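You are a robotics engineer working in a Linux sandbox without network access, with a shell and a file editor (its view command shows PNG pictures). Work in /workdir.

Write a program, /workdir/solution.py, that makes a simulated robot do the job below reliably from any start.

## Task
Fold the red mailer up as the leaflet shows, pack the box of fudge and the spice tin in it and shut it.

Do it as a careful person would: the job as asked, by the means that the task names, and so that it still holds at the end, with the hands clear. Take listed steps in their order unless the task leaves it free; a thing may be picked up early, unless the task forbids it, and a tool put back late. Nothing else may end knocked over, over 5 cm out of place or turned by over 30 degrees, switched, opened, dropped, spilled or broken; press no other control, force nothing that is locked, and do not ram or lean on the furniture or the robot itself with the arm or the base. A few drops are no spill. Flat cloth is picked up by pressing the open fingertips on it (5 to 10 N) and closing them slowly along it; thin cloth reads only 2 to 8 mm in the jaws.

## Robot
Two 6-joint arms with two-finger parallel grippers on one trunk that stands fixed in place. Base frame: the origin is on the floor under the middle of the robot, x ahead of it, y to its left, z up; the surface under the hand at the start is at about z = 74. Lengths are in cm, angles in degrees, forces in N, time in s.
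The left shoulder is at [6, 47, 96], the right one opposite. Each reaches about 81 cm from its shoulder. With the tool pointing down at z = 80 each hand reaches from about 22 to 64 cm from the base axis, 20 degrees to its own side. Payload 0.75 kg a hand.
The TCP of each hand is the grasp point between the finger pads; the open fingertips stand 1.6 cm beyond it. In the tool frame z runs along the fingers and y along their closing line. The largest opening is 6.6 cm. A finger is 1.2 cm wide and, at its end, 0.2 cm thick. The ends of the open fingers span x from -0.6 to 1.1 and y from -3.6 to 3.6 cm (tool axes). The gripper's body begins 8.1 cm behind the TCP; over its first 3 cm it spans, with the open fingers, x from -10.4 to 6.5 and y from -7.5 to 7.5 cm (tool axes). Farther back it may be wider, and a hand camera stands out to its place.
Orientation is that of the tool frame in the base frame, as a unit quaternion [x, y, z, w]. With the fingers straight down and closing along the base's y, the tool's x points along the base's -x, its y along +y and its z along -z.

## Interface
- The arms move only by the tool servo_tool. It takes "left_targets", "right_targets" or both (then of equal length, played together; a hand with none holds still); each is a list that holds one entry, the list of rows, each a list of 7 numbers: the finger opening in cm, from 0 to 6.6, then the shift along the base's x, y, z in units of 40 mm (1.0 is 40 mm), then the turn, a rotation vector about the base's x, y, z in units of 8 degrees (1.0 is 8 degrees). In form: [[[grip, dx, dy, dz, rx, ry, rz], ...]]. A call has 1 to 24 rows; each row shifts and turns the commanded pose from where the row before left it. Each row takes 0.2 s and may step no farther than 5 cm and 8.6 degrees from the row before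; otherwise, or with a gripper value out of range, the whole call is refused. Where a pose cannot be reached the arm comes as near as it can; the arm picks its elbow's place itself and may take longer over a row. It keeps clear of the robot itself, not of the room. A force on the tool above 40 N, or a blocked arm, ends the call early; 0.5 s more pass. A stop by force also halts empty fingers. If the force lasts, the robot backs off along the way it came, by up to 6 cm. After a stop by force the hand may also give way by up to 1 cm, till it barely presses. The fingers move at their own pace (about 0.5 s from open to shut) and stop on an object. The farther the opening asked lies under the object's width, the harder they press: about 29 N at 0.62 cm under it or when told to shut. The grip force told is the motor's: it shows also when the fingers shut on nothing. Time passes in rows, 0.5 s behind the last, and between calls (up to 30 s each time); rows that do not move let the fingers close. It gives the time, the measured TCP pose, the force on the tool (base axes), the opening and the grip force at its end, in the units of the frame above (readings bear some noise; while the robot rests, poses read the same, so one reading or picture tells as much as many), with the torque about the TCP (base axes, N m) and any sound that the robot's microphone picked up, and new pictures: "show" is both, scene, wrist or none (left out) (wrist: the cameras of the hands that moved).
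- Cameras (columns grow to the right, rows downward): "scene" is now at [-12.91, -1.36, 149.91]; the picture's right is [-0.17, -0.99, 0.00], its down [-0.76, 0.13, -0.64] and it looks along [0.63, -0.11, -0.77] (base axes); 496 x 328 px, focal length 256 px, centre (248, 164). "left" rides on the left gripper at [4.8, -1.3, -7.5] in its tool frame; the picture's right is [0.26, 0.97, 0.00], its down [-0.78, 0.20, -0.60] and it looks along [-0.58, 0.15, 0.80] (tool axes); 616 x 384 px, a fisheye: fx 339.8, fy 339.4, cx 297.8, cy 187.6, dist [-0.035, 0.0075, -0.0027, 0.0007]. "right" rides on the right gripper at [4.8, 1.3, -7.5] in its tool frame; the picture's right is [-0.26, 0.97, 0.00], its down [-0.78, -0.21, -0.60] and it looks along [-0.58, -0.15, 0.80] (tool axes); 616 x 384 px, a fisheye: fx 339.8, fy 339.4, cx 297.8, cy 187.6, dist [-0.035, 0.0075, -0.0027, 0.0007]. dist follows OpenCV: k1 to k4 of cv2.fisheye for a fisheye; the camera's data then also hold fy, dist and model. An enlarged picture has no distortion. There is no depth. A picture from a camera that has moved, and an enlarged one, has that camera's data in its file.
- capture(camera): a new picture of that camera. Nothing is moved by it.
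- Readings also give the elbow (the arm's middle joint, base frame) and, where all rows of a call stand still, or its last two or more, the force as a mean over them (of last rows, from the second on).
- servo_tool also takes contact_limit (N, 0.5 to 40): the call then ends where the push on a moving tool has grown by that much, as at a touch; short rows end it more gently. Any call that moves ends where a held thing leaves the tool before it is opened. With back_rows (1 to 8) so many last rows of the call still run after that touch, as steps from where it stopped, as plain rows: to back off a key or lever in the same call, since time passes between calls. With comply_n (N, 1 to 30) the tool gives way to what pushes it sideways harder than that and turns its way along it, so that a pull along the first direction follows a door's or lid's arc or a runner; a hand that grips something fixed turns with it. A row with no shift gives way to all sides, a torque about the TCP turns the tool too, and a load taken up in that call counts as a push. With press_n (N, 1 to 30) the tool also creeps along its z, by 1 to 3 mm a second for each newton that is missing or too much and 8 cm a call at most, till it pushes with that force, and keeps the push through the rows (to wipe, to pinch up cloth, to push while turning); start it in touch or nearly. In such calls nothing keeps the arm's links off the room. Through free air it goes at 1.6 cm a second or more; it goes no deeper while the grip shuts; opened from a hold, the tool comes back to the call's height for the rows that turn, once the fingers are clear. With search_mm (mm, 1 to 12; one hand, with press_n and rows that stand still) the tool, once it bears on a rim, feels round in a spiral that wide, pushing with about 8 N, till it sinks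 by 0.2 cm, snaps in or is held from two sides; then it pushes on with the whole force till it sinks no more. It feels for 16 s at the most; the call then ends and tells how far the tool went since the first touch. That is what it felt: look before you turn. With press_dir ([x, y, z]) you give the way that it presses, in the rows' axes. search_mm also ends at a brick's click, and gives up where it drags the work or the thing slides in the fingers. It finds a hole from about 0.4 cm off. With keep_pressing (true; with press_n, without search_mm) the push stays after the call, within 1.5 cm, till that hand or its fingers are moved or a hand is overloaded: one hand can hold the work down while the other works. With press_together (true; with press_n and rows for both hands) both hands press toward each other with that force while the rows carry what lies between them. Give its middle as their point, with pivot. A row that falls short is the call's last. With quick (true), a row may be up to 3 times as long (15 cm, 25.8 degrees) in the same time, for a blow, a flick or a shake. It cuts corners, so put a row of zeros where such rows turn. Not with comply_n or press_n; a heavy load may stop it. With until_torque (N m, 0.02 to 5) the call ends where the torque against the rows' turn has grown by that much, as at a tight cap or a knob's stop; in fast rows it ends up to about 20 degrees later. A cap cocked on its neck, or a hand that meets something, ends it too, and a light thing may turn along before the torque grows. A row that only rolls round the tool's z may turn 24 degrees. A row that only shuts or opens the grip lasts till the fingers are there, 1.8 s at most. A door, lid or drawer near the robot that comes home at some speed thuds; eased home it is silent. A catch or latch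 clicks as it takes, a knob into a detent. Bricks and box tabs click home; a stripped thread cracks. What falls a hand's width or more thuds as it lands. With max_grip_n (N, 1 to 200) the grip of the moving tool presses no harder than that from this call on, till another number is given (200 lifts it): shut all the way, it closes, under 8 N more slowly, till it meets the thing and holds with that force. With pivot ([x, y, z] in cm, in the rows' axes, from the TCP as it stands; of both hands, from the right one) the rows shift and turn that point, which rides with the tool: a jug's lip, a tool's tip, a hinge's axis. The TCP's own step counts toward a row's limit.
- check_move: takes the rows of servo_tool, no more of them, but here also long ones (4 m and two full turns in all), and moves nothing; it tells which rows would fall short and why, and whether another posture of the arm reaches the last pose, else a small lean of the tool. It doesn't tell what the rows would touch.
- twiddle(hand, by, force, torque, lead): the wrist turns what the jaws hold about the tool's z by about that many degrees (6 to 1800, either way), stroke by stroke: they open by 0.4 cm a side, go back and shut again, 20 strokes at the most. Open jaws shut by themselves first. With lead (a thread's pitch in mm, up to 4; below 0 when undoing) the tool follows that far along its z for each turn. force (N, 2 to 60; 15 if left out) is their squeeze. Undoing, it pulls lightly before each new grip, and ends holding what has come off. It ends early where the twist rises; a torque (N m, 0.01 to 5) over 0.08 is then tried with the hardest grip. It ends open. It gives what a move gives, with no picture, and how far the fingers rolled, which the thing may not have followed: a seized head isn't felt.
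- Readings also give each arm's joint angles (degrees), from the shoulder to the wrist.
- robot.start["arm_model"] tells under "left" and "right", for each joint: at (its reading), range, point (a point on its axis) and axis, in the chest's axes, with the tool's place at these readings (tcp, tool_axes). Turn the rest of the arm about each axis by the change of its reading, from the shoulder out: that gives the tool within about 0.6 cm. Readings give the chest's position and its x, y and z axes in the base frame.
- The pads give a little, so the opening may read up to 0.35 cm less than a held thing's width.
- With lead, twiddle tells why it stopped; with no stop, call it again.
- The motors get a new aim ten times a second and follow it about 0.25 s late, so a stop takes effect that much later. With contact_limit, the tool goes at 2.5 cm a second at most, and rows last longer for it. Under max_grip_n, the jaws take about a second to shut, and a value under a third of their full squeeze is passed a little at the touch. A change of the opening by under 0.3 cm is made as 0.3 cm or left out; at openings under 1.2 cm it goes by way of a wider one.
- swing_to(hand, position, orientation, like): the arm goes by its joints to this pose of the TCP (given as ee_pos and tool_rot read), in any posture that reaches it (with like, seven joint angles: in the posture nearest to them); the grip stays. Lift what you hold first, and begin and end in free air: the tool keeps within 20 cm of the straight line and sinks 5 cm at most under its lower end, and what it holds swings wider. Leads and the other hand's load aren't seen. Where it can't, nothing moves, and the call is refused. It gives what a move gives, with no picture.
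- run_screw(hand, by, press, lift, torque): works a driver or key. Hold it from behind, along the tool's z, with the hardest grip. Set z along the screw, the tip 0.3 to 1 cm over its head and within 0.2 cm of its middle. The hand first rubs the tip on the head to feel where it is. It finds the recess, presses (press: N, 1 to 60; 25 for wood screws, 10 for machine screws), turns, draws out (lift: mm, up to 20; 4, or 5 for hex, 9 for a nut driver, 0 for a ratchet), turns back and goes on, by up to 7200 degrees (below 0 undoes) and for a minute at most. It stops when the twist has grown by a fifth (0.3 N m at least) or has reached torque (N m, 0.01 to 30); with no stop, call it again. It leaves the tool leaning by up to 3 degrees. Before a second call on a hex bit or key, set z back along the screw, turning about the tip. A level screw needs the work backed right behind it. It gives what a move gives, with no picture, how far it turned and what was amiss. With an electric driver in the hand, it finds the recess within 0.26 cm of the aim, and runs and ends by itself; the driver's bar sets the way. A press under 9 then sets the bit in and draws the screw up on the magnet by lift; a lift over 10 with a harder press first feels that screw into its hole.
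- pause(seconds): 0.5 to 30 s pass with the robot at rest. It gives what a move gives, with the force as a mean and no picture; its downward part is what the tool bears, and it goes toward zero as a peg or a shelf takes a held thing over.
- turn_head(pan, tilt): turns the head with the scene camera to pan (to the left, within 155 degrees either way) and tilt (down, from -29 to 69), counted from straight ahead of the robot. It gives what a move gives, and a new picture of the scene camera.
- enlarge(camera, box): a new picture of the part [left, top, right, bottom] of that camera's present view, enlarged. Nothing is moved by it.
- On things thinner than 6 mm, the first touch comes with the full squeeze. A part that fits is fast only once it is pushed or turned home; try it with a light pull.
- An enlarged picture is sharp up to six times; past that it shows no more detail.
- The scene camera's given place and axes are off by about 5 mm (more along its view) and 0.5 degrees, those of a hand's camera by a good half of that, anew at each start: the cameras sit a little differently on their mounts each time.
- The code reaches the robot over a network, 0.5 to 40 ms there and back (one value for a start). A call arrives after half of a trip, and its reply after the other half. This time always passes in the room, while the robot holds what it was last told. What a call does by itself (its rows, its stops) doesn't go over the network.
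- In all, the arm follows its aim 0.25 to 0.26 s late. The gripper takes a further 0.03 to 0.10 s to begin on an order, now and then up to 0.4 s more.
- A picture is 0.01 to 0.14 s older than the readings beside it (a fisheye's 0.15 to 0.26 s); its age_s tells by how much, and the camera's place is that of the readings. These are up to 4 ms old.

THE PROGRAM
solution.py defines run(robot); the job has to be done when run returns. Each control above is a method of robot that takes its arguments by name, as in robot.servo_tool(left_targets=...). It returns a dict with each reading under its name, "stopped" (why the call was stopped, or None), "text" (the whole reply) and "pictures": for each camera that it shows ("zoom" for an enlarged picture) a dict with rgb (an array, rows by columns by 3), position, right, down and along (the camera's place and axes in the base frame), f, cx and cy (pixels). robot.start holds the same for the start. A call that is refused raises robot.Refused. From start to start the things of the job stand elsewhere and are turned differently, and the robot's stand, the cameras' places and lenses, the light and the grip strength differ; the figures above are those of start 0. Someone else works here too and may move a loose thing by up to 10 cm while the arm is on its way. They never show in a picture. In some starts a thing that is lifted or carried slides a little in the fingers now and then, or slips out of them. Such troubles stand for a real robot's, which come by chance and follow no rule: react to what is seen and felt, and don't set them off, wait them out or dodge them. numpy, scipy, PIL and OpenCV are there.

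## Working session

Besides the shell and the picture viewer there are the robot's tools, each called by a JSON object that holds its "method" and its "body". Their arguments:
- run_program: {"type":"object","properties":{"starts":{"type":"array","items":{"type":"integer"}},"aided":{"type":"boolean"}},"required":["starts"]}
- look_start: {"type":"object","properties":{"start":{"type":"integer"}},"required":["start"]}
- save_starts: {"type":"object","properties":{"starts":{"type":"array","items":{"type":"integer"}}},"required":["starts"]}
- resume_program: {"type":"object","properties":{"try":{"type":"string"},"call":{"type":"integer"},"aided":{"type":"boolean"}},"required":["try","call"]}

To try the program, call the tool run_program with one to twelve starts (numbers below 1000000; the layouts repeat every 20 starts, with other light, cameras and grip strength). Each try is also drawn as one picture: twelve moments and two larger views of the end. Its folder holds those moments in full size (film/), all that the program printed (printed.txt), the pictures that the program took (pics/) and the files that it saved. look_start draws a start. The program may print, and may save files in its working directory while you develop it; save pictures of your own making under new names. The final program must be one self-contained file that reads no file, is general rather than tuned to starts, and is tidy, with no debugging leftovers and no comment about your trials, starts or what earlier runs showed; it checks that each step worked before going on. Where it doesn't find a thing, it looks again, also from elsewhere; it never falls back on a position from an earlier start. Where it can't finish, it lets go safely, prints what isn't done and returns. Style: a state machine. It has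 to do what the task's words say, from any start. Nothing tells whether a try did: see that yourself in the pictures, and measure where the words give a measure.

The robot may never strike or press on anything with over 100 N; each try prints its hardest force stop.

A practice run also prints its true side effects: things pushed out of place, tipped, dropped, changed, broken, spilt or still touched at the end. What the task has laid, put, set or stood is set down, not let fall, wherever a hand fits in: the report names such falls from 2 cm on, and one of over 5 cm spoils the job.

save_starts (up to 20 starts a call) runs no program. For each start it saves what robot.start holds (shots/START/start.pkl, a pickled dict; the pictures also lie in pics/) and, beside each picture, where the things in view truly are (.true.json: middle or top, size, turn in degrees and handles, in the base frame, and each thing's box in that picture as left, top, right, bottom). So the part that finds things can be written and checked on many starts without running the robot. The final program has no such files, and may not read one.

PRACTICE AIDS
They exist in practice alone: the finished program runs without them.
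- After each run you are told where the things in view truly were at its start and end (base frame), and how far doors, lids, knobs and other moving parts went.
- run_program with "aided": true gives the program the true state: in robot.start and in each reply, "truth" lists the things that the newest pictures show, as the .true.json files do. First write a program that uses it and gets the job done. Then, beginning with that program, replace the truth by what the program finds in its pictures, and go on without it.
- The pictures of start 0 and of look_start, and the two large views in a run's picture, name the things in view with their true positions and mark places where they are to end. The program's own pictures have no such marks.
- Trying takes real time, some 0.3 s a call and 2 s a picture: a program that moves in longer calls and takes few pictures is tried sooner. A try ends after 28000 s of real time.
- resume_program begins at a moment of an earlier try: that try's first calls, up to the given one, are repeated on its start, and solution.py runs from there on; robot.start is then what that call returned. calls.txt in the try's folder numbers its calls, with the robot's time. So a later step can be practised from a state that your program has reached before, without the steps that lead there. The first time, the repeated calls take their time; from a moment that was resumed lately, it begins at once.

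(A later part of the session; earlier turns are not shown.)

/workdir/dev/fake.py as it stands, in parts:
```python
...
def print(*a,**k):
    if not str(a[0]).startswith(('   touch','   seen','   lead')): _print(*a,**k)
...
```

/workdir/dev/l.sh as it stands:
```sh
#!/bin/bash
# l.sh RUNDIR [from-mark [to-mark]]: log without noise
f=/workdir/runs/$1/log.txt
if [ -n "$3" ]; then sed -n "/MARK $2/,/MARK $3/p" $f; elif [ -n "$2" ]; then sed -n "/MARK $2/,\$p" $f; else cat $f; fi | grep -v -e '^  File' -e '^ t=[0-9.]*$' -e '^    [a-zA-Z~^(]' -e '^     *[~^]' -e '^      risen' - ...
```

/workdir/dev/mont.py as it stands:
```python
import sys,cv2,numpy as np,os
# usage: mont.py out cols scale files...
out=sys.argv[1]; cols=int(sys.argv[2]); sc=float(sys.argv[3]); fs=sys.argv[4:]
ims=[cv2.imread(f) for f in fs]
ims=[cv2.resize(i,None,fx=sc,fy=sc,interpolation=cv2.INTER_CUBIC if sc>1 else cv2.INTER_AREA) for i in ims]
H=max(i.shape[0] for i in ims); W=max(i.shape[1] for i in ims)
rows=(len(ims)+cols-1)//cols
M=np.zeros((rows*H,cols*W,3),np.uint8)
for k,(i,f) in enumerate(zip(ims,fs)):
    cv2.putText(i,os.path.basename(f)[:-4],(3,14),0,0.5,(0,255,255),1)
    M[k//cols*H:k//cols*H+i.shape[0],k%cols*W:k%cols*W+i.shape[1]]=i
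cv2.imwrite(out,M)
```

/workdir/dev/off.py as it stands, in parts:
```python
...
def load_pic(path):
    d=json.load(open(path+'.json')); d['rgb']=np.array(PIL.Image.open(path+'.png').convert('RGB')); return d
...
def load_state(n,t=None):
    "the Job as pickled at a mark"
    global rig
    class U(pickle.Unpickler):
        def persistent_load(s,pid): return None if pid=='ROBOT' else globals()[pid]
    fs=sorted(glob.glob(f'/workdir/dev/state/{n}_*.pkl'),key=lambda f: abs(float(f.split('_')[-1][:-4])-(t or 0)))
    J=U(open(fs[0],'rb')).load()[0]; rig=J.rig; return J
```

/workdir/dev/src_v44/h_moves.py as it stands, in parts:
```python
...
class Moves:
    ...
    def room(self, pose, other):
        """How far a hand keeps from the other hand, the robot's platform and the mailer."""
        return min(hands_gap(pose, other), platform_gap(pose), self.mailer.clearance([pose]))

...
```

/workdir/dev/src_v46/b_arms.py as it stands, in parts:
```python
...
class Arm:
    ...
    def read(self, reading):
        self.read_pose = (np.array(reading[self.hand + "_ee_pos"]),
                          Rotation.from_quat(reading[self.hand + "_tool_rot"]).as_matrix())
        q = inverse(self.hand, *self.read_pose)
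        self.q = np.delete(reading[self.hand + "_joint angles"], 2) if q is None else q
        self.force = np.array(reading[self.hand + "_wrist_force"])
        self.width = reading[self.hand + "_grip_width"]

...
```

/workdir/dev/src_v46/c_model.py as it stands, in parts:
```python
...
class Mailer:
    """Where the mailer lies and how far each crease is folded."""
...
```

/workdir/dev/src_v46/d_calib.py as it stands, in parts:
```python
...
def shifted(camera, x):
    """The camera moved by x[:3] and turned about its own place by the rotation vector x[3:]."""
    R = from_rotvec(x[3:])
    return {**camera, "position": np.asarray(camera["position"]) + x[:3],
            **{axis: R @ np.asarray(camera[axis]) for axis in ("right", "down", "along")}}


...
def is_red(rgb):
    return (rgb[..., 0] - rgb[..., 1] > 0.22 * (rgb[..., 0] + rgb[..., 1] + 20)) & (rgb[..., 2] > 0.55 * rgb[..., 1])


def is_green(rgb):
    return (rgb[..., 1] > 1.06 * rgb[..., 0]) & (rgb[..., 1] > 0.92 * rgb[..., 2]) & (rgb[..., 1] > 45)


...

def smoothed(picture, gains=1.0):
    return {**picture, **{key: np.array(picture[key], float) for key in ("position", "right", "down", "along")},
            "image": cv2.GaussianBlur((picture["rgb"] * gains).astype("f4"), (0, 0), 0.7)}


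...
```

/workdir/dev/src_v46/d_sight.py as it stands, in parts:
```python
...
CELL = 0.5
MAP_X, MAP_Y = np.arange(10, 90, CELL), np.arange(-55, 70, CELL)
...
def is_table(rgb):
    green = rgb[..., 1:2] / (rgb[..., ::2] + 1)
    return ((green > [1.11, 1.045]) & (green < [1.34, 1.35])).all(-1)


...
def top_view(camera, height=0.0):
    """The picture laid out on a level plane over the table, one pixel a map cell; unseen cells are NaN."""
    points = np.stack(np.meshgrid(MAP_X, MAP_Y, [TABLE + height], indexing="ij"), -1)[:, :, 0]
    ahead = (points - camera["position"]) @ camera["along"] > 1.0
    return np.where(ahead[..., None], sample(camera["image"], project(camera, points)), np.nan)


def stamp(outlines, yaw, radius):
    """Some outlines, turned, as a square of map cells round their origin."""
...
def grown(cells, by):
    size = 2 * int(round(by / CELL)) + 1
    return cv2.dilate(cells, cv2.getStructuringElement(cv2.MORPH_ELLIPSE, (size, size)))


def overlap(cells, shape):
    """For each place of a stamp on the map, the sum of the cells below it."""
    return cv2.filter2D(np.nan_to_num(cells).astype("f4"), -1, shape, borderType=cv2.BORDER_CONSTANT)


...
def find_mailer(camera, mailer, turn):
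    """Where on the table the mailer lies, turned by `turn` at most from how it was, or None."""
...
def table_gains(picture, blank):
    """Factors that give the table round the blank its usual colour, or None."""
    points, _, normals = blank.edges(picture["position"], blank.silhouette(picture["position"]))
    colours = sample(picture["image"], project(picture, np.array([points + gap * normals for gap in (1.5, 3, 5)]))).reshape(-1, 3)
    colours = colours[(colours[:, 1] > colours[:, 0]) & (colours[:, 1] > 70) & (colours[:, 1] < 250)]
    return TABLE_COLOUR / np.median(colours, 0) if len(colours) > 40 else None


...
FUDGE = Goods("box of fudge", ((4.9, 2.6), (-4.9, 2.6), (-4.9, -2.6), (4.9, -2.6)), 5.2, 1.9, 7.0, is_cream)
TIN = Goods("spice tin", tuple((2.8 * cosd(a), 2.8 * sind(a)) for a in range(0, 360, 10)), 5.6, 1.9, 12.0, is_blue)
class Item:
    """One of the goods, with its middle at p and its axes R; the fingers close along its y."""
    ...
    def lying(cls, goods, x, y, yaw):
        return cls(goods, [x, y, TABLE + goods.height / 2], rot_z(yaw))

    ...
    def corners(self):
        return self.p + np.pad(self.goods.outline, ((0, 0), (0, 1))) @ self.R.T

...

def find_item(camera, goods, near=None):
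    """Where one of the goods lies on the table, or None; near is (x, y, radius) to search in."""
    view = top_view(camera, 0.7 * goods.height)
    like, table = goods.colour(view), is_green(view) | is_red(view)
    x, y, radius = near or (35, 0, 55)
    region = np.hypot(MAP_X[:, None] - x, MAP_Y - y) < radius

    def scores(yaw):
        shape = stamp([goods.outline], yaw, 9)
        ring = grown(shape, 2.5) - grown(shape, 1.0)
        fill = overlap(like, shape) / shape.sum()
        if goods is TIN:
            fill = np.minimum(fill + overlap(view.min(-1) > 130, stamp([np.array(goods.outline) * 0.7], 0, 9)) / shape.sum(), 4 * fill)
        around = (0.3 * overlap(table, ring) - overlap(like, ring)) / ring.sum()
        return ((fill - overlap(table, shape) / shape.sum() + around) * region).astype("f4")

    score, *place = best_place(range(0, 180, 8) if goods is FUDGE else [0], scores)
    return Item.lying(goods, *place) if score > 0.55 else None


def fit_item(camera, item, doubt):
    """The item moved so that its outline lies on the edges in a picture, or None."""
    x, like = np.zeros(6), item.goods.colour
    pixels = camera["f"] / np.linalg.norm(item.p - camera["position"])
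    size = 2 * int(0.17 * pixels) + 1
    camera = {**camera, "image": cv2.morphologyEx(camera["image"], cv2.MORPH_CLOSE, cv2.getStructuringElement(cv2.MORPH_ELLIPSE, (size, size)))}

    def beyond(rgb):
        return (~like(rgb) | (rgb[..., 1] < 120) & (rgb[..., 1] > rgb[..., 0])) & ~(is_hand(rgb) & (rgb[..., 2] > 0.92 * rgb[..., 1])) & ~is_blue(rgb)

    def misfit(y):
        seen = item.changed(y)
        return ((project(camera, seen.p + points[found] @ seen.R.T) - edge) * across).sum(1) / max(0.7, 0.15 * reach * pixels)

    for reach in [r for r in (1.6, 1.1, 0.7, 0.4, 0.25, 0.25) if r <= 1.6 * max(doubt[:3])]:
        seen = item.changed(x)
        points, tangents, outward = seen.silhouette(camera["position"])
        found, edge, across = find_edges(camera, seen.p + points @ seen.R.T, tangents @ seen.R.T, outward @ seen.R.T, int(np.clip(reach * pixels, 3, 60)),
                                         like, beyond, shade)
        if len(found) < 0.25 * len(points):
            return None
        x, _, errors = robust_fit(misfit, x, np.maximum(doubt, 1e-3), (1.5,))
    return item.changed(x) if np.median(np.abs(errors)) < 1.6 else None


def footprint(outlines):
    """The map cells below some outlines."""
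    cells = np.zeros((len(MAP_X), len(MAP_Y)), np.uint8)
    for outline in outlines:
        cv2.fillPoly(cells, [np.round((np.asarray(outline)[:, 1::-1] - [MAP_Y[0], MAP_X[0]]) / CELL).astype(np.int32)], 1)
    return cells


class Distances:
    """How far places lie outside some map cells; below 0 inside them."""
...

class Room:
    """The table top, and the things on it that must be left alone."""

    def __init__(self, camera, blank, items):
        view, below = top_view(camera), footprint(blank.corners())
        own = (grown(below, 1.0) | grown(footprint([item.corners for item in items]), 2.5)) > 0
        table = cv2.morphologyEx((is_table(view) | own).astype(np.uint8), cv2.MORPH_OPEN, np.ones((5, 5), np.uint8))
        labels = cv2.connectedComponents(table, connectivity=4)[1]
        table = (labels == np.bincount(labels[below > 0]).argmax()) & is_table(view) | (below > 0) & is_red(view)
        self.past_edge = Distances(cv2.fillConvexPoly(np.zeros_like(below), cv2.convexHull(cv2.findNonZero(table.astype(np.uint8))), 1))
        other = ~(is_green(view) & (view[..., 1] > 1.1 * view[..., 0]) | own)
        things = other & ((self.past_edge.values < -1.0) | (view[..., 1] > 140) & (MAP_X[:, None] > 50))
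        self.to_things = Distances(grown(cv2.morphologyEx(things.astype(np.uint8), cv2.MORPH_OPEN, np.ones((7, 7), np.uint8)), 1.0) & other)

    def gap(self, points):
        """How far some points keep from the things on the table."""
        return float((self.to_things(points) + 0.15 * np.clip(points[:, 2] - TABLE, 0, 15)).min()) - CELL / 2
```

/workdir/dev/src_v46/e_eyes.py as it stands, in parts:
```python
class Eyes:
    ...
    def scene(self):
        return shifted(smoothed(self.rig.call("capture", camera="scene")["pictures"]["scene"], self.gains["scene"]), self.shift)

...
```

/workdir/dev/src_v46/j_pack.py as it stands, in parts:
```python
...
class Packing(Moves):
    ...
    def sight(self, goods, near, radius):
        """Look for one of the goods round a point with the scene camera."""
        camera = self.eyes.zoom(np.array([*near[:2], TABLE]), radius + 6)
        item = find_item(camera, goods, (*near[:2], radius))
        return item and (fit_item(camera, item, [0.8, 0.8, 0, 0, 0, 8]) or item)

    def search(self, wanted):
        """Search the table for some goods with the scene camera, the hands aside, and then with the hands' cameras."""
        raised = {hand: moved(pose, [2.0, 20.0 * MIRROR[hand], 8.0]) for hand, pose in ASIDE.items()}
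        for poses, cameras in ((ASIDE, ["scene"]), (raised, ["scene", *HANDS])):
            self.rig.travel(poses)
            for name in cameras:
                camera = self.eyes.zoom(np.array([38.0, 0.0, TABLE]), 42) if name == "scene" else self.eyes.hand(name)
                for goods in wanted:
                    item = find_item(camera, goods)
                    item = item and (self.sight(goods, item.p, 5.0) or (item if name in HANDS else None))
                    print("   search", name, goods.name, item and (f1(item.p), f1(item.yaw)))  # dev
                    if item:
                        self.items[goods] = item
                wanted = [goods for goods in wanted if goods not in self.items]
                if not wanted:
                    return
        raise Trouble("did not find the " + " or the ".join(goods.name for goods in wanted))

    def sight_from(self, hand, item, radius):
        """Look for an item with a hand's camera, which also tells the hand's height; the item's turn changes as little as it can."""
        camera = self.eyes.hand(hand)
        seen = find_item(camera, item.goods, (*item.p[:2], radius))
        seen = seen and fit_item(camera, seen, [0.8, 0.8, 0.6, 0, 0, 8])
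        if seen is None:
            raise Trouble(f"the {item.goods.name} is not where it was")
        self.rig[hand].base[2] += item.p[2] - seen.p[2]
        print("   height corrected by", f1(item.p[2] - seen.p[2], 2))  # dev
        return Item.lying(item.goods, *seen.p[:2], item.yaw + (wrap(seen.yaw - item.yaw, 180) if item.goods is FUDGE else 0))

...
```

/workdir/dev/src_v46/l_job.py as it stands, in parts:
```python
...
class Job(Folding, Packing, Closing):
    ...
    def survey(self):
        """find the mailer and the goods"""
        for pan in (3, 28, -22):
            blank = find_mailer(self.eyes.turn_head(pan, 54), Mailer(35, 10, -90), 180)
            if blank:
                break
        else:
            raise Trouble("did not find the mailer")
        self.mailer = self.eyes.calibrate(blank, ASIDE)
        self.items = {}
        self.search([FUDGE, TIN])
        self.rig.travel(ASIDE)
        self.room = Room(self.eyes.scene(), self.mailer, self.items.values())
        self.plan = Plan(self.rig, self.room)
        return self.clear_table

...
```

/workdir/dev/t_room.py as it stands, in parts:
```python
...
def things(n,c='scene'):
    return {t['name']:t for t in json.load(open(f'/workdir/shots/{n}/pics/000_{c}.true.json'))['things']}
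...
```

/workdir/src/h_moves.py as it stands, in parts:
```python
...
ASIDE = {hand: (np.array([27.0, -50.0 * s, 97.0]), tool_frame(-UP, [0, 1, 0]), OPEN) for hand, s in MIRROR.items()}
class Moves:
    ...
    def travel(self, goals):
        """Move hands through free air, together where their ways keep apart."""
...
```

View /tmp/m.png

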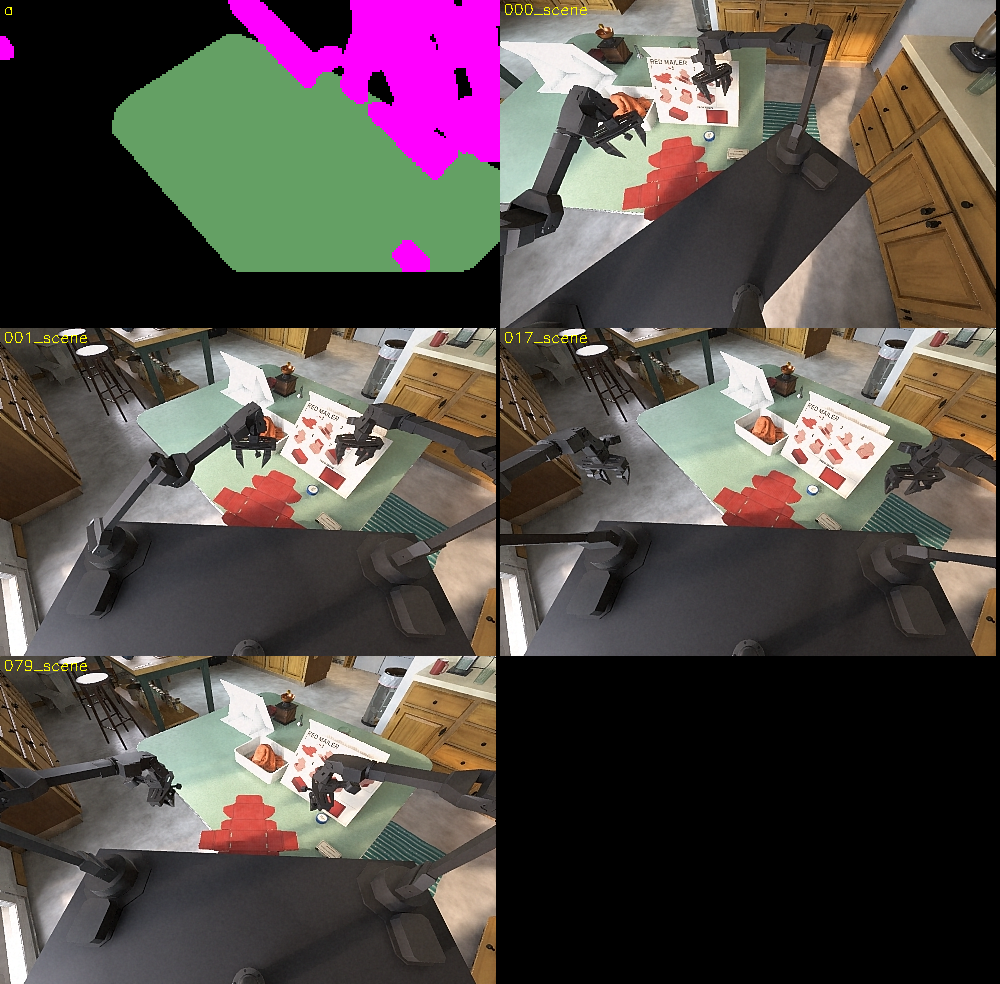

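```bash
cd /workdir && python3 - <<'EOF'
def sub(f,a,b):
    s=open(f).read(); assert s.count(a)==1,(f,a,s.count(a)); open(f,'w').write(s.replace(a,b))
sub('src/d_calib.py','''def smoothed(picture, gains=1.0):
    return {**picture, **{key: np.array(picture[key], float) for key in ("position", "right", "down", "along")},
            "image": cv2.GaussianBlur((picture["rgb"] * gains).astype("f4"), (0, 0), 0.7)}''','''def smoothed(picture, gains=1.0):
    """The picture with a smoothed and colour-balanced image, in which overexposed parts stay white."""
    return {**picture, **{key: np.array(picture[key], float) for key in ("position", "right", "down", "along")},
            "image": cv2.GaussianBlur(np.minimum(picture["rgb"] * gains, 255 * np.min(gains)).astype("f4"), (0, 0), 0.7)}''')
s=open('src/d_sight.py').read()
a=s.index('def find_item'); b=s.index('def fit_item')
s=s[:a]+'''def find_item(camera, goods, near=None):
    """Where one of the goods lies on the table, or None; near is (x, y, radius) to search in."""
    view = top_view(camera, 0.7 * goods.height)
    like, table = goods.colour(view), is_green(view) | is_red(view)
    hidden = ~(like | table) & ~(view.max(-1) > 95)
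    _, labels, sizes, _ = cv2.connectedComponentsWithStats(like.astype(np.uint8), connectivity=4)
    large = like & (sizes[labels, cv2.CC_STAT_AREA] * CELL**2 > 160)
    x, y, radius = near or (35, 0, 55)
    region = np.hypot(MAP_X[:, None] - x, MAP_Y - y) < radius

    def scores(yaw):
        shape = stamp([goods.outline], yaw, 9)
        ring = grown(shape, 2.5) - grown(shape, 1.0)
        area = shape.sum() - 0.7 * np.minimum(overlap(hidden, shape), 0.5 * shape.sum())
        fill = overlap(like - 0.5 * large, shape) / area
        if goods is TIN:
            fill = np.minimum(fill + overlap(view.min(-1) > 130, stamp([np.array(goods.outline) * 0.7], 0, 9)) / area, 4 * fill)
        around = (0.4 * overlap(table, ring) - overlap(like, ring)) / ring.sum()
        return ((fill - overlap(table, shape) / area + around) * region).astype("f4")

    score, *place = best_place(range(0, 180, 8) if goods is FUDGE else [0], scores)
    SCORES.append((score, *place))  # dev
    return Item.lying(goods, *place) if score > 0.6 else None


SCORES = []  # dev


'''+s[b:]
open('src/d_sight.py','w').write(s)
EOF
cat > dev/t_find.py <<'EOF'
exec(open('/workdir/dev/t_room.py').read().split("if __name__")[0])
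import os,re
def judge(tag,cam,n):
    T=things(n%20)|things(n%20,'right'); o=tag
    for G in (FUDGE,TIN):
        t=np.array(T[G.name]['centre'][:2]); find_item(cam,G,(*t,2.5)); good=SCORES[-1]
        global best_place
        bp=best_place; mask=np.hypot(MAP_X[:,None]-t[0],MAP_Y-t[1])>7
        best_place=lambda y,s: bp(y,lambda a:(s(a)*mask).astype('f4')); find_item(cam,G); best_place=bp; bad=SCORES[-1]
        o+=f'  {G.name[-3:]} {good[0]:.2f} vs {bad[0]:.2f}'+(f' at {bad[1]:.0f},{bad[2]:.0f}' if bad[0]>0.45 else '')+(' !!' if good[0]<0.7 or bad[0]>0.55 else '')
    print(o)
for d in sorted(glob.glob('/workdir/runs/04[5-9]_*')+glob.glob('/workdir/runs/05*')):
    n=int(d.split('start')[-1]); fs=sorted(glob.glob(d+'/pics/*_zoom.png'))
    if not glob.glob(f'/workdir/dev/state/{n}_*.pkl') or len(fs)<2: continue
    J=load_state(n,1); judge(d[-11:],shifted(smoothed(load_pic(fs[1][:-4]),J.eyes.gains['scene']),J.eyes.shift),n)
if len(sys.argv)>1:
  for n in range(20):
    S=pickle.load(open(f'/workdir/shots/{n}/start.pkl','rb')); cam=smoothed(S['pictures']['scene']); m=find_mailer(cam,Mailer(35,10,-90),180)
    judge(f'shot {n}',smoothed(S['pictures']['scene'],table_gains(cam,m)),n)
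EOF
python3 dev/t_find.py 1
```

```text
045_start20  dge 1.38 vs 0.53 at 22,-18  tin 1.01 vs 0.31
045_start32  dge 1.23 vs 0.53 at 58,-24  tin 1.07 vs 0.30
045_start33  dge 1.39 vs 0.59 at 63,-47 !!  tin 1.06 vs 0.31
045_start38  dge 1.30 vs 0.82 at 22,52 !!  tin 1.08 vs 0.29
046_start21  dge 1.34 vs 0.58 at 62,-2 !!  tin 1.04 vs 0.28
046_start23  dge 1.29 vs 0.91 at 27,-39 !!  tin 1.08 vs 0.30
046_start25  dge 1.37 vs 0.54 at 68,-12  tin 1.03 vs 0.30
046_start28  dge 1.11 vs 0.98 at 22,18 !!  tin 0.98 vs 0.28
046_start31  dge 1.38 vs 0.55 at 58,-30 !!  tin 1.01 vs 0.31
046_start36  dge 1.39 vs 0.59 at 68,-1 !!  tin 0.98 vs 0.30
shot 0  dge 1.39 vs 0.95 at 70,34 !!  tin 1.03 vs 0.31
shot 1  dge 1.26 vs 1.06 at 64,-2 !!  tin 0.86 vs 0.27
shot 2  dge 1.36 vs 0.59 at 77,-6 !!  tin 0.85 vs 0.31
shot 3  dge 1.24 vs 0.44  tin 0.82 vs 0.30
shot 4  dge 1.30 vs 0.95 at 63,22 !!  tin 0.30 vs 0.30 !!
shot 5  dge 1.37 vs 0.90 at 64,22 !!  tin 0.95 vs 0.30
shot 6  dge 1.34 vs 0.98 at 28,-40 !!  tin 1.03 vs 0.29
shot 7  dge 1.24 vs 0.49 at 72,27  tin 0.36 vs 0.26 !!
shot 8  dge 1.24 vs 0.55 at 44,-44 !!  tin 0.94 vs 0.29
shot 9  dge 1.33 vs 0.46 at 70,-1  tin 0.92 vs 0.29
shot 10  dge 1.36 vs 0.74 at 66,-38 !!  tin 0.91 vs 0.30
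shot 11  dge 1.39 vs 0.54 at 57,-32  tin 0.91 vs 0.31
shot 12  dge 1.12 vs 1.03 at 86,4 !!  tin 0.56 vs 0.26 !!
shot 13  dge 1.38 vs 0.50 at 64,34  tin 0.88 vs 0.31
shot 14  dge 1.34 vs 0.58 at 62,-6 !!  tin 1.00 vs 0.30
shot 15  dge 1.30 vs 0.46 at 66,40  tin 0.89 vs 0.31
shot 16  dge 1.39 vs 0.56 at 68,-1 !!  tin 0.79 vs 0.31
shot 17  dge 1.33 vs 0.76 at 72,-2 !!  tin 0.85 vs 0.30
shot 18  dge 0.73 vs 1.00 at 77,30 !!  tin 0.68 vs 0.26 !!
shot 19  dge 1.28 vs 0.52 at 68,5  tin 0.97 vs 0.30
```

```bash
cd /workdir && python3 - <<'EOF'
def sub(f,a,b):
    s=open(f).read(); assert s.count(a)==1,(f,a,s.count(a)); open(f,'w').write(s.replace(a,b))
f='src/d_sight.py'
sub(f,'''def find_item(camera, goods, near=None):
    """Where one of the goods lies on the table, or None; near is (x, y, radius) to search in."""''','''def disc(point, radius):
    return np.hypot(MAP_X[:, None] - point[0], MAP_Y - point[1]) < radius


def find_item(camera, goods, region):
    """Where one of the goods lies within some map cells, or None."""''')
sub(f,'''    x, y, radius = near or (35, 0, 55)
    region = np.hypot(MAP_X[:, None] - x, MAP_Y - y) < radius
''','')
sub(f,'if score > 0.6 else None','if score > (0.7 if goods is FUDGE else 0.55) else None')
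s=open(f).read()
a=s.index('class Room'); b=s.index('    def gap(')
s=s[:a]+'''class Room:
    """The table top, and the things on it that must be left alone."""

    def __init__(self, camera, blank, items=()):
        view, below = top_view(camera), footprint(blank.corners())
        own = (grown(below, 1.0) | grown(footprint([item.corners for item in items]), 2.5)) > 0
        table = cv2.morphologyEx((is_table(view) | own).astype(np.uint8), cv2.MORPH_OPEN, np.ones((5, 5), np.uint8))
        labels = cv2.connectedComponents(table, connectivity=4)[1]
        table = (labels == np.bincount(labels[below > 0]).argmax()) & is_table(view) | (below > 0) & is_red(view)
        self.past_edge = Distances(cv2.fillConvexPoly(np.zeros_like(below), cv2.convexHull(cv2.findNonZero(table.astype(np.uint8))), 1))
        other = ~(is_green(view) & (view[..., 1] > 1.1 * view[..., 0]) | own)
        things = other & ((self.past_edge.values < -1.0) | (view[..., 1] > 140) & (MAP_X[:, None] > 50))
        self.to_things = Distances(grown(cv2.morphologyEx(things.astype(np.uint8), cv2.MORPH_OPEN, np.ones((7, 7), np.uint8)), 1.0) & other)
        self.top = (self.past_edge.values < 0) & (MAP_X[:, None] < 76)

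'''+s[b:]
open(f,'w').write(s)
f='src/j_pack.py'
sub(f,'item = find_item(camera, goods, (*near[:2], radius))','item = find_item(camera, goods, disc(near, radius))')
sub(f,'item = find_item(camera, goods)\n','item = find_item(camera, goods, self.room.top)\n')
sub(f,'''        seen = find_item(camera, item.goods, (*item.p[:2], radius))
        seen = seen and fit_item(camera, seen, [0.8, 0.8, 0.6, 0, 0, 8])
''','''        seen = fit_item(camera, find_item(camera, item.goods, disc(item.p, radius)) or item, [0.8, 0.8, 0.6, 0, 0, 8])
''')
sub('src/l_job.py','''        self.items = {}
        self.search([FUDGE, TIN])
        self.rig.travel(ASIDE)
        self.room = Room(self.eyes.scene(), self.mailer, self.items.values())
''','''        view = self.eyes.scene()
        self.room, self.items = Room(view, self.mailer), {}
        self.search([FUDGE, TIN])
        self.room = Room(view, self.mailer, self.items.values())
''')
EOF
sed -n '/MARK left_side/,$p' runs/046_start25/log.txt | grep -v -e '   touch' | sed -e 's/ e([-0-9. ]*)//g' | cut -c1-240 | head -90
```

```text
#### MARK left_side t 482.7 call 296 wall 1183 cpu 12 (33.4 6.1 -88.9)
ears pinched t=500.1 | l (40.63 14.75 2.99) F(4 -4 -0) g0.19 | r (40.69 -2.23 2.56) F(5 6 -0) g0.19 || M=(33.8, 6.0, 74.2, -89.0, 0) | back ear L 90.2 | back ear R 90.5
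back wall t=503.7 | l (38.57 14.62 3.76) F(3 -3 -0) g0.19 | r (38.47 -2.30 3.18) F(2 3 -2) g0.19 || M=(33.4, 6.0, 74.2, -89.0, 0) | back 36.5
   look  33.15 6.07 -89.1 moved -0.29 -0.07 -0.2 n=[148] mis=0.01  ERR -0.25 0.07 -0.1 back 37/36.5
carried t=505.9 | l (41.29 14.96 3.87) F(-3 3 3) g0.19 | r (42.49 -1.93 3.54) F(-1 -2 0) g0.19 || M=(36.8, 5.9, 74.4, -85.0, 1) | back 35.5 | back ear R 89.5 | outer L 0.9
   look  36.53 6.06 -84.6 moved 0.03 0.06 0.4 n=[163] mis=0.02  ERR -0.27 0.16 0.4 back 38/33.8 || M=(36.8, 5.9, 74.4, -85.0, 2) | back 33.8
ears pinched t=516.4 | l (41.75 15.16 4.32) F(6 -4 -1) g0.19 | r (42.57 -1.83 3.49) F(-2 -0 -0) g0.19 || M=(36.7, 5.9, 74.4, -84.0, 2)
astride t=533.2 | l (41.84 15.34 4.50) F(1 0 0) g0.19 | r (38.88 -1.71 0.47) F(-4 -3 20) g2.89 || M=(36.8, 6.1, 74.4, -84.0, 2) | back 35.5 | back ear L 88.2 | outer R 1.9
back wall t=537.8 | l (38.70 15.09 3.48) F(7 0 2) g0.19 | r (38.88 -1.57 0.40) F(-2 -0 19) g3.00 || M=(36.7, 6.1, 74.1, -83.0, 0) | back 86.1 | back ear L 89.1 | outer R -0.0
   look  36.46 6.23 -82.9 moved -0.07 0.17 1.6 n=[178] mis=0.04  ERR -0.24 0.13 0.1 back 86/86.1
back wall t=539.2 | l (38.48 15.05 3.35) F(3 3 7) g0.19 | back 89.5
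   look  36.43 6.21 -82.7 moved -0.03 -0.02 0.2 n=[175] mis=0.03  ERR -0.27 0.11 0.3 back 89/89.5
clamped t=549.6 | l (38.24 14.92 3.29) F(2 3 11) g0.19 | r (39.21 -2.12 0.37) F(-6 -8 21) g0.19 || M=(36.5, 5.9, 74.1, -82.0, 0) | back 91.0 | back ear L 88.4 | back ear R 91.6
   look l 36.34 6.32 -81.4 moved -0.09 0.11 1.3 n=[200, 48] mis=0.02 (-0.03 -0.00 -0.47) ERR -0.26 0.12 -0.4  || M=(36.6, 6.2, 74.2, -81.0, 0) | outer L 0.3
      risen 0.00 ahead 0.26 F (-5 14 7)
      risen 0.01 ahead 0.21 F (-1 8 -0)
      risen 0.03 ahead 0.20 F (-1 6 -2)
      risen 0.11 ahead 0.28 F (-2 10 -2)
      risen 0.13 ahead 0.27 F (0 7 -3)
      risen 0.19 ahead 0.33 F (-1 10 -2)
      risen 0.39 ahead 0.36 F (-1 10 -4)
      risen 0.92 ahead 0.35 F (-1 9 -2)
      risen 1.31 ahead 0.39 F (-3 11 -2)
      risen 1.91 ahead 0.38 F (-2 12 -0)
      risen 2.84 ahead 0.36 F (-3 9 -1)
      risen 3.69 ahead 0.36 F (-4 10 1)
      risen 4.56 ahead 0.45 F (-4 8 3)
lifted t=572.7 | l (32.81 23.96 5.06) F(-4 8 3) g4.75 | r (39.45 -1.87 0.38) F(-2 -4 19) g0.19 || M=(36.5, 6.1, 74.1, -80.0, 0) | inner L 32.0 | top L 12.9
   look l 36.27 6.22 -80.3 moved -0.07 -0.10 1.1 n=[210, 51] mis=0.02 (-0.05 -0.04 0.49) ERR -0.23 0.12 -0.3 inner L 10/10.8 || M=(36.5, 6.1, 74.2, -80.0, 0) | inner L 10.8 | top L -0.6
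   [servo_tool t=578.7 rows=2] l tips=[32.37 25.88 75.09] F=[ 1.2 -4.6  5.8] g=5.85 
      >> stopped in row 2 (left hand): the force on the tool passed its limit at 41 N (the readings are from after the stop); the commanded pose is now the measured one
Trouble at 'fold the back wall and the left wall': stopped in row 2 (left hand): the force on the tool passed its limit at 41 N (the readings are from after the stop); the commanded pose is now the measured one.
   at left_side > raise_side > get_under > lift_edge > nudge
trouble t=578.7 | l (32.37 25.88 1.09) F(1 -5 6) g5.85
   look  36.20 5.92 -80.7 moved -0.07 -0.30 -0.3 n=[229] mis=0.05  ERR -0.30 0.12 0.3 front 95/?, back ear L 93/88.1, front ear L 94/89.6, inner L 11/10.8 || M=(36.5, 5.8, 74.2, -81.0, 0)
#### MARK left_side t 596.4 call 367 wall 1523 cpu 14 (36.2 5.9 -80.7)
ears pinched t=609.9 | l (37.11 14.67 2.95) F(4 -3 -1) g0.19 | r (30.87 -21.92 19.94) F(2 0 -1) g1.79 | back 44.4 | back ear L 89.9
astride t=628.2 | l (37.28 14.89 3.21) F(2 -1 -3) g0.19 | r (39.24 -1.70 0.40) F(-5 -3 20) g2.96 || M=(36.6, 6.0, 74.3, -81.0, 1) | back ear L 89.3 | outer R 0.9
clamped t=639.3 | l (37.37 14.87 3.35) F(1 0 -2) g0.19 | r (39.10 -2.11 0.42) F(-5 -4 20) g0.00 || M=(36.7, 5.9, 74.4, -80.0, 1) | front 85.7 | front ear R 91.8
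Trouble at 'fold the back wall and the left wall': the right hand missed the ears.
   at left_side > clamp_ears > check_pinch
trouble t=639.3
   look  36.39 6.11 -80.5 moved 0.19 0.19 0.2 n=[232] mis=0.05  ERR -0.31 0.11 0.5 front 105/?, front ear L 94/89.5, inner L 11/10.6 || M=(36.7, 6.0, 74.2, -81.0, 0) | front ear R 90.1 | outer R -0.0
Not done: fold the back wall and the left wall, and all that follows.
END t 657.3 calls 394 wall 1692
```

```bash
cd /workdir && grep -n -e " 57[2-8]\.[0-9]" runs/046_start25/calls.txt | cut -c1-700 | tail -12; head -3 runs/046_start25/calls.txt | cut -c1-300; ls runs/046_start25/pics | tail -32 | grep png | tr '\n' ' '
```

```text
353:353 572.7 s servo_tool
354:354 574.5 s servo_tool
355:355 575.6 s servo_tool
356:356 575.6 s enlarge
357:357 575.6 s capture
358:358 577.6 s servo_tool
359:359 578.7 s servo_tool
1 1.2 s turn_head
2 3.7 s servo_tool
3 6.7 s servo_tool
284_zoom.png 295_zoom.png 296_left.png 314_zoom.png 315_left.png 336_zoom.png 346_zoom.png 350_zoom.png 366_zoom.png 368_zoom.png 381_zoom.png 382_left.png 401_zoom.png 402_left.png 411_zoom.png 441_zoom.png 
```

```bash
cd /workdir && python3 dev/mont.py /tmp/m.png 2 1.2 runs/046_start25/pics/{381_zoom,382_left,401_zoom,402_left}.png
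```

```text
(no output)
```

View /tmp/m.png

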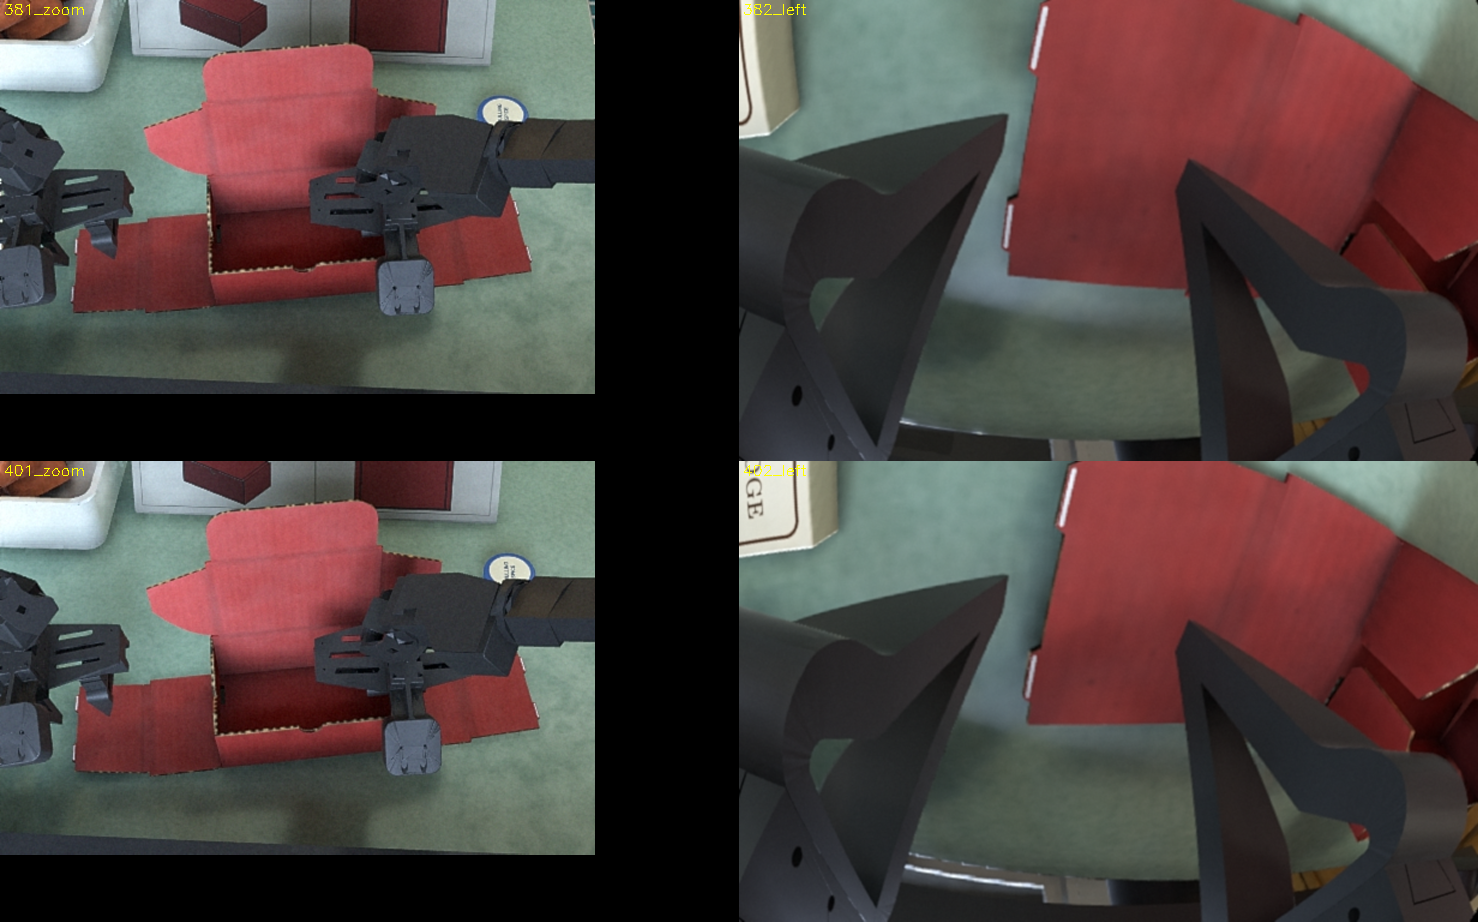

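```bash
cd /workdir && W=250 dev/l.sh 046_start23 clear_table front_wall | grep -v -e "   seen" | head -24; W=250 dev/l.sh 046_start23 pack_goods | grep -v -e "   seen" | head -70
```

```text
#### MARK clear_table t 29.2 call 16 wall 60 cpu 4 (41.3 18.7 -68.2)
   shift box of fudge left 13.0 (36.3 -3.0 74.9) to (46.0 43.0 75.0) (24.3) for left
on table t=47.0 | l (36.12 -3.16 0.18) F(-2 4 7) g6.57 | r (31.20 -21.44 19.27) F(-1 -1 -1) g6.60
gripped t=51.5 | l (35.97 -2.81 0.32) F(1 -1 1) g5.08 || dge=(35.9, -2.2, 75, 10, 0)
set down t=60.2 | l (46.21 43.04 0.15) F(1 -0 4) g5.08 || dge=(45.7, 43.6, 75, 25, 0)
transferred t=65.3 | l (45.36 42.92 9.85) F(1 -0 -3) g6.60 || dge=(45.7, 43.7, 74.9, 25, 0)
   shift spice tin right 38.0 (61.0 -6.0 75.0) to (40.0 -1.0 75.0) (83.5) for left
on table t=83.9 | l (30.78 31.88 19.51) F(0 -1 -0) g6.60 | r (61.43 -5.67 0.45) F(-3 -4 10) g6.60
gripped t=88.3 | r (60.94 -5.71 0.49) F(3 3 2) g5.48 || tin=(60.8, -5.4, 75, -156, 0)
set down t=95.8 | r (39.88 -0.74 0.55) F(0 -1 9) g5.48 || tin=(39.8, -0.7, 75, -118, 0)
transferred t=100.4 | r (40.12 -1.22 9.11) F(1 0 -2) g6.57 || tin=(39.8, -0.7, 74.9, -118, 0)
   shift spice tin left 13.0 (40.0 -1.0 75.0) to (62.0 41.0 75.0) (23.9) for left
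on table t=114.7 | l (39.82 -1.41 0.48) F(-1 2 2) g6.60 | r (30.83 -21.67 19.87) F(2 1 -0) g6.57
gripped t=119.0 | l (39.62 -1.13 0.62) F(1 -1 1) g5.51 || tin=(39.4, -0.8, 75.1, -118, 0)
set down t=132.7 | l (61.58 40.88 0.19) F(-2 -1 13) g5.51 | r (30.78 -21.72 20.00) F(1 1 0) g6.57 || tin=(61.3, 41.6, 75, -13, 0)
transferred t=137.9 | l (61.38 40.48 9.17) F(0 -0 -2) g6.60 || tin=(61.3, 41.6, 74.9, -13, 0)
   look  41.30 18.77 -68.2 moved -0.03 0.03 0.0 n=[320]  ERR 0.40 -0.43 -0.2 
#### MARK front_wall t 148.5 call 79 wall 258 cpu 7 (41.3 18.8 -68.2)
#### MARK pack_goods t 872.4 call 519 wall 2397 cpu 18 (34.9 12.5 -85.6)
on table t=883.2 | l (46.69 43.73 0.69) F(-6 0 10) g6.53 | r (30.91 -21.84 20.13) F(1 1 1) g2.38 | inner R 98.8
gripped t=888.0 | l (46.68 43.79 0.96) F(2 0 0) g4.82 || dge=(45.7, 43.9, 75, 25, 0)
   in hand (0.27 0.00 0.95) -> ('(0.05 0.13 1.70)', '(0.6 0.1 -0.2)')
   look l 34.97 12.45 -85.5 moved 0.05 -0.06 0.1 n=[181, 29] (-0.27 0.32 -1.03) ERR 0.27 -0.45 -0.5 lid 1/0, back 88/89.3 || dge=(33, 16, 82.8, -175, 9)
   in hand (0.05 0.13 1.70) -> ('(-0.13 0.29 1.50)', '(0.1 -1.0 0.7)')
set down t=906.3 | l (35.60 16.28 0.80) F(-1 0 4) g4.82 | r (30.90 -21.89 20.32) F(1 1 -0) g2.38 || dge=(35.7, 16.3, 75.6, -176, 8) || M=(35.7, 13.2, 74.1, -88, 0)
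      >> heard: crack
packed t=910.5 | l (34.57 15.01 9.17) F(0 0 -3) g5.64 || dge=(35.7, 16.4, 75.2, -176, 0)
   look  35.90 12.84 -89.0 moved 0.93 0.39 -3.6 n=[165]  ERR 0.20 -0.36 -1.0 lid 1/0, back 88/89.3
on table t=931.2 | l (61.92 41.63 0.35) F(-2 2 17) g6.60
gripped t=935.6 | l (61.63 41.53 0.36) F(2 -1 0) g5.48 | r (30.88 -21.90 20.45) F(0 0 -1) g2.38 || tin=(61.2, 41.5, 75, -13, 0)
   in hand (0.25 0.00 0.95) -> ('(0.20 0.19 0.98)', '(0.2 0.9 -0.0)')
   look l 35.90 12.82 -88.7 moved 0.00 -0.02 0.3 n=[185, 28] (0.14 0.27 -0.41) ERR 0.20 -0.38 -0.7 lid 1/0, back 88/89.3 || tin=(34.5, 9.6, 82.2, 27, 9)
   in hand (0.20 0.19 0.98) -> ('(0.35 0.16 1.10)', '(-0.4 -1.4 -0.0)')
set down t=959.1 | l (36.53 9.82 1.09) F(1 -2 3) g5.48 || dge=(35.6, 16.1, 75.2, -175, 0) || tin=(36.3, 9.7, 75.6, 27, 8) || M=(35.6, 12.8, 74.1, -87, 0)
packed t=963.6 | l (35.15 11.19 8.65) F(1 -2 -1) g6.24 || dge=(35.4, 16.8, 75.2, -177, 0) || tin=(36.2, 9.9, 75.2, 28, 0) || M=(35.5, 13, 74.1, -87, 0)
   look  35.72 12.58 -87.8 moved -0.17 -0.24 0.9 n=[184]  ERR 0.22 -0.42 -0.8 lid 1/0, back 88/89.4
#### MARK shut_lid t 975.3 call 573 wall 2562 cpu 21 (35.7 12.6 -87.8)
lid held t=988.1 | l (40.73 18.65 12.93) F(2 -0 1) g0.17 || dge=(35.3, 16.8, 75.3, -177, 0) || tin=(36, 9.9, 75.3, 27, 0) || M=(35.4, 13, 74.2, -87, 0)
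   look  35.61 12.58 -87.8 moved -0.12 0.00 -0.0 n=[178]  ERR 0.21 -0.42 -0.8 
wing pinched t=1003.8 | l (40.59 18.68 13.07) F(2 0 -3) g0.17 | r (40.95 7.86 12.75) F(3 2 -0) g0.53 || dge=(35.3, 16.9, 75.4, -178, 1) || tin=(35.6, 10, 75.4, 26, 1) || M=(35.2, 13.2, 74.3, -88, 1) | lid -1.1 | wing R 172.0
lid left t=1007.0 | l (40.38 28.44 13.03) F(3 -1 -3) g3.99 || tin=(35.6, 10, 75.4, 25, 1) || M=(35.2, 13.1, 74.3, -89, 1)
   look  35.42 12.76 -89.7 moved -0.19 0.18 -1.9 n=[144]  ERR 0.22 -0.34 -0.7  || dge=(35.3, 16.9, 75.4, -179, 1)
wing pinched t=1015.6 | l (40.50 17.69 12.85) F(3 1 0) g0.69 || dge=(35.4, 16.9, 75.4, -180, 1) || tin=(35.6, 10, 75.4, 24, 1) || M=(35.3, 13.2, 74.3, -89, 1) | wing L 172.0
lid left t=1019.1 | l (40.16 27.48 12.98) F(-2 0 1) g5.02 | r (40.85 7.80 12.80) F(1 1 -0) g0.49 || dge=(35.5, 17, 75.4, -180, 1) || tin=(35.6, 10.1, 75.4, 24, 1) || M=(35.3, 13.2, 74.3, -90, 1) | wing L 92.0
   look  35.59 12.92 -90.5 moved 0.16 0.15 -0.8 n=[173]  ERR 0.29 -0.28 -0.5 
flap t=1036.1 | l (39.57 12.13 16.10) F(1 -1 6) g3.40 || dge=(35.6, 16.9, 75.4, 179, 1) || tin=(35.4, 10, 75.5, 22, 1) || M=(35.4, 13, 74.4, -91, 1) | back 90.3 | flap 116.5 | lid 1.2
lid left t=1039.7 | l (39.39 12.20 15.87) F(-1 -2 5) g3.43 | r (40.36 -1.82 12.54) F(2 2 -2) g5.02 || dge=(35.8, 16.9, 75.2, 180, 0) || tin=(35.5, 10, 75.2, 22, 0) || M=(35.7, 13.2, 74.1, -90, 0) | flap 113.1 | lid 3.4 | wing R 103.5
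   look  35.97 12.88 -91.0 moved 0.39 -0.03 -0.5 n=[194]  ERR 0.27 -0.32 -1.0 
wall top held t=1049.1 | l (39.43 12.35 15.66) F(1 0 3) g3.43 | r (34.59 4.67 6.92) F(-4 -5 14) g0.66 || dge=(35.9, 17.3, 75.2, 180, 0) || tin=(35.7, 10.3, 75.2, 22, 0) || M=(35.9, 13.5, 74.1, -90, 0) | back ear R 90.1 | flap 114.7 | inner R 96.9 | l
   lead (0.15 0.47 -0.12)
lowering t=1056.7 | l (34.17 12.57 10.86) F(-1 -4 0) g3.86 || dge=(36, 17.4, 75.2, 180, 0) || tin=(35.7, 10.4, 75.2, 22, 0) || M=(35.9, 13.6, 74.1, -90, 0) | back 91.2 | flap 111.5 | inner R 92.5 | lid 51.1 | top R 87.9
   lead (-0.16 0.12 -0.07)
lowering t=1062.3 | l (34.14 12.52 9.44) F(-2 4 4) g4.49 | r (34.59 4.78 6.85) F(-3 -6 17) g0.66 || M=(36, 13.6, 74.1, -90, 0) | flap 112.8 | inner R 91.6 | lid 59.0 | top R 88.7
   lead (0.25 0.21 0.17)
lowering t=1067.0 | l (34.18 12.36 7.94) F(-5 0 2) g5.58 || tin=(35.8, 10.4, 75.2, 22, 0) | back 90.4 | flap 105.4 | lid 72.2
shutting t=1068.6 | l (32.79 12.39 8.57) F(-1 3 2) g6.57 || M=(36, 13.7, 74.1, -90, 0) | flap 102.7 | lid 71.4
shutting t=1070.1 | l (31.59 12.34 7.51) F(-1 2 3) g6.57 | flap 91.6 | lid 88.0
#### MARK press_home t 1085.5 call 626 wall 2845 cpu 22 (36.0 12.9 -91.0)
   look  36.30 13.32 -90.8 moved 0.33 0.44 0.2 n=[135]  ERR 0.30 -0.38 -0.8  | outer R 89.6
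pressed t=1111.0 | l (32.79 13.38 6.58) F(-2 4 14) g0.00 | r (30.90 -21.80 20.08) F(0 1 -1) g0.63 || M=(36, 13.6, 74.1, -90, 0) | back 91.1 | flap 88.1 | lid 91.5 | top R 87.9
lid seen 69 92 t=1121.9 | l (36.51 33.17 9.06) F(3 -1 -1) g6.60
Trouble at 'press the lid home': the lid did not stay down.
   at press_home
trouble t=1129.7 | l (31.04 31.79 19.51) F(1 0 -2) g6.60 | r (30.91 -21.82 20.21) F(0 1 -1) g0.63
   look  36.31 13.35 -90.7 moved 0.01 0.03 0.1 n=[210]  ERR 0.31 -0.25 -0.7 lid 66/91.5, flap 92/88.1
#### MARK press_home t 1134.0 call 647 wall 2939 cpu 23 (36.3 13.3 -90.7)
   look  36.31 13.34 -90.8 moved 0.01 -0.00 -0.0 n=[204]  ERR 0.31 -0.26 -0.8 
pressed t=1160.0 | l (32.74 13.48 6.61) F(-2 2 12) g0.00 | r (31.07 -21.27 19.88) F(0 -1 0) g2.21
lid seen 69 92 t=1168.9 | l (36.71 33.33 9.13) F(2 -0 -2) g6.60
Trouble at 'press the lid home': the lid did not stay down.
   at press_home
trouble t=1176.7 | l (30.94 31.66 19.46) F(0 0 -1) g6.60
   look  36.31 13.33 -90.8 moved -0.00 -0.01 0.0 n=[209]  ERR 0.31 -0.27 -0.8 lid 65/91.5, flap 92/88.1
Not done: press the lid home, and all that follows.
END t 1179.8 calls 666 wall 3012
```

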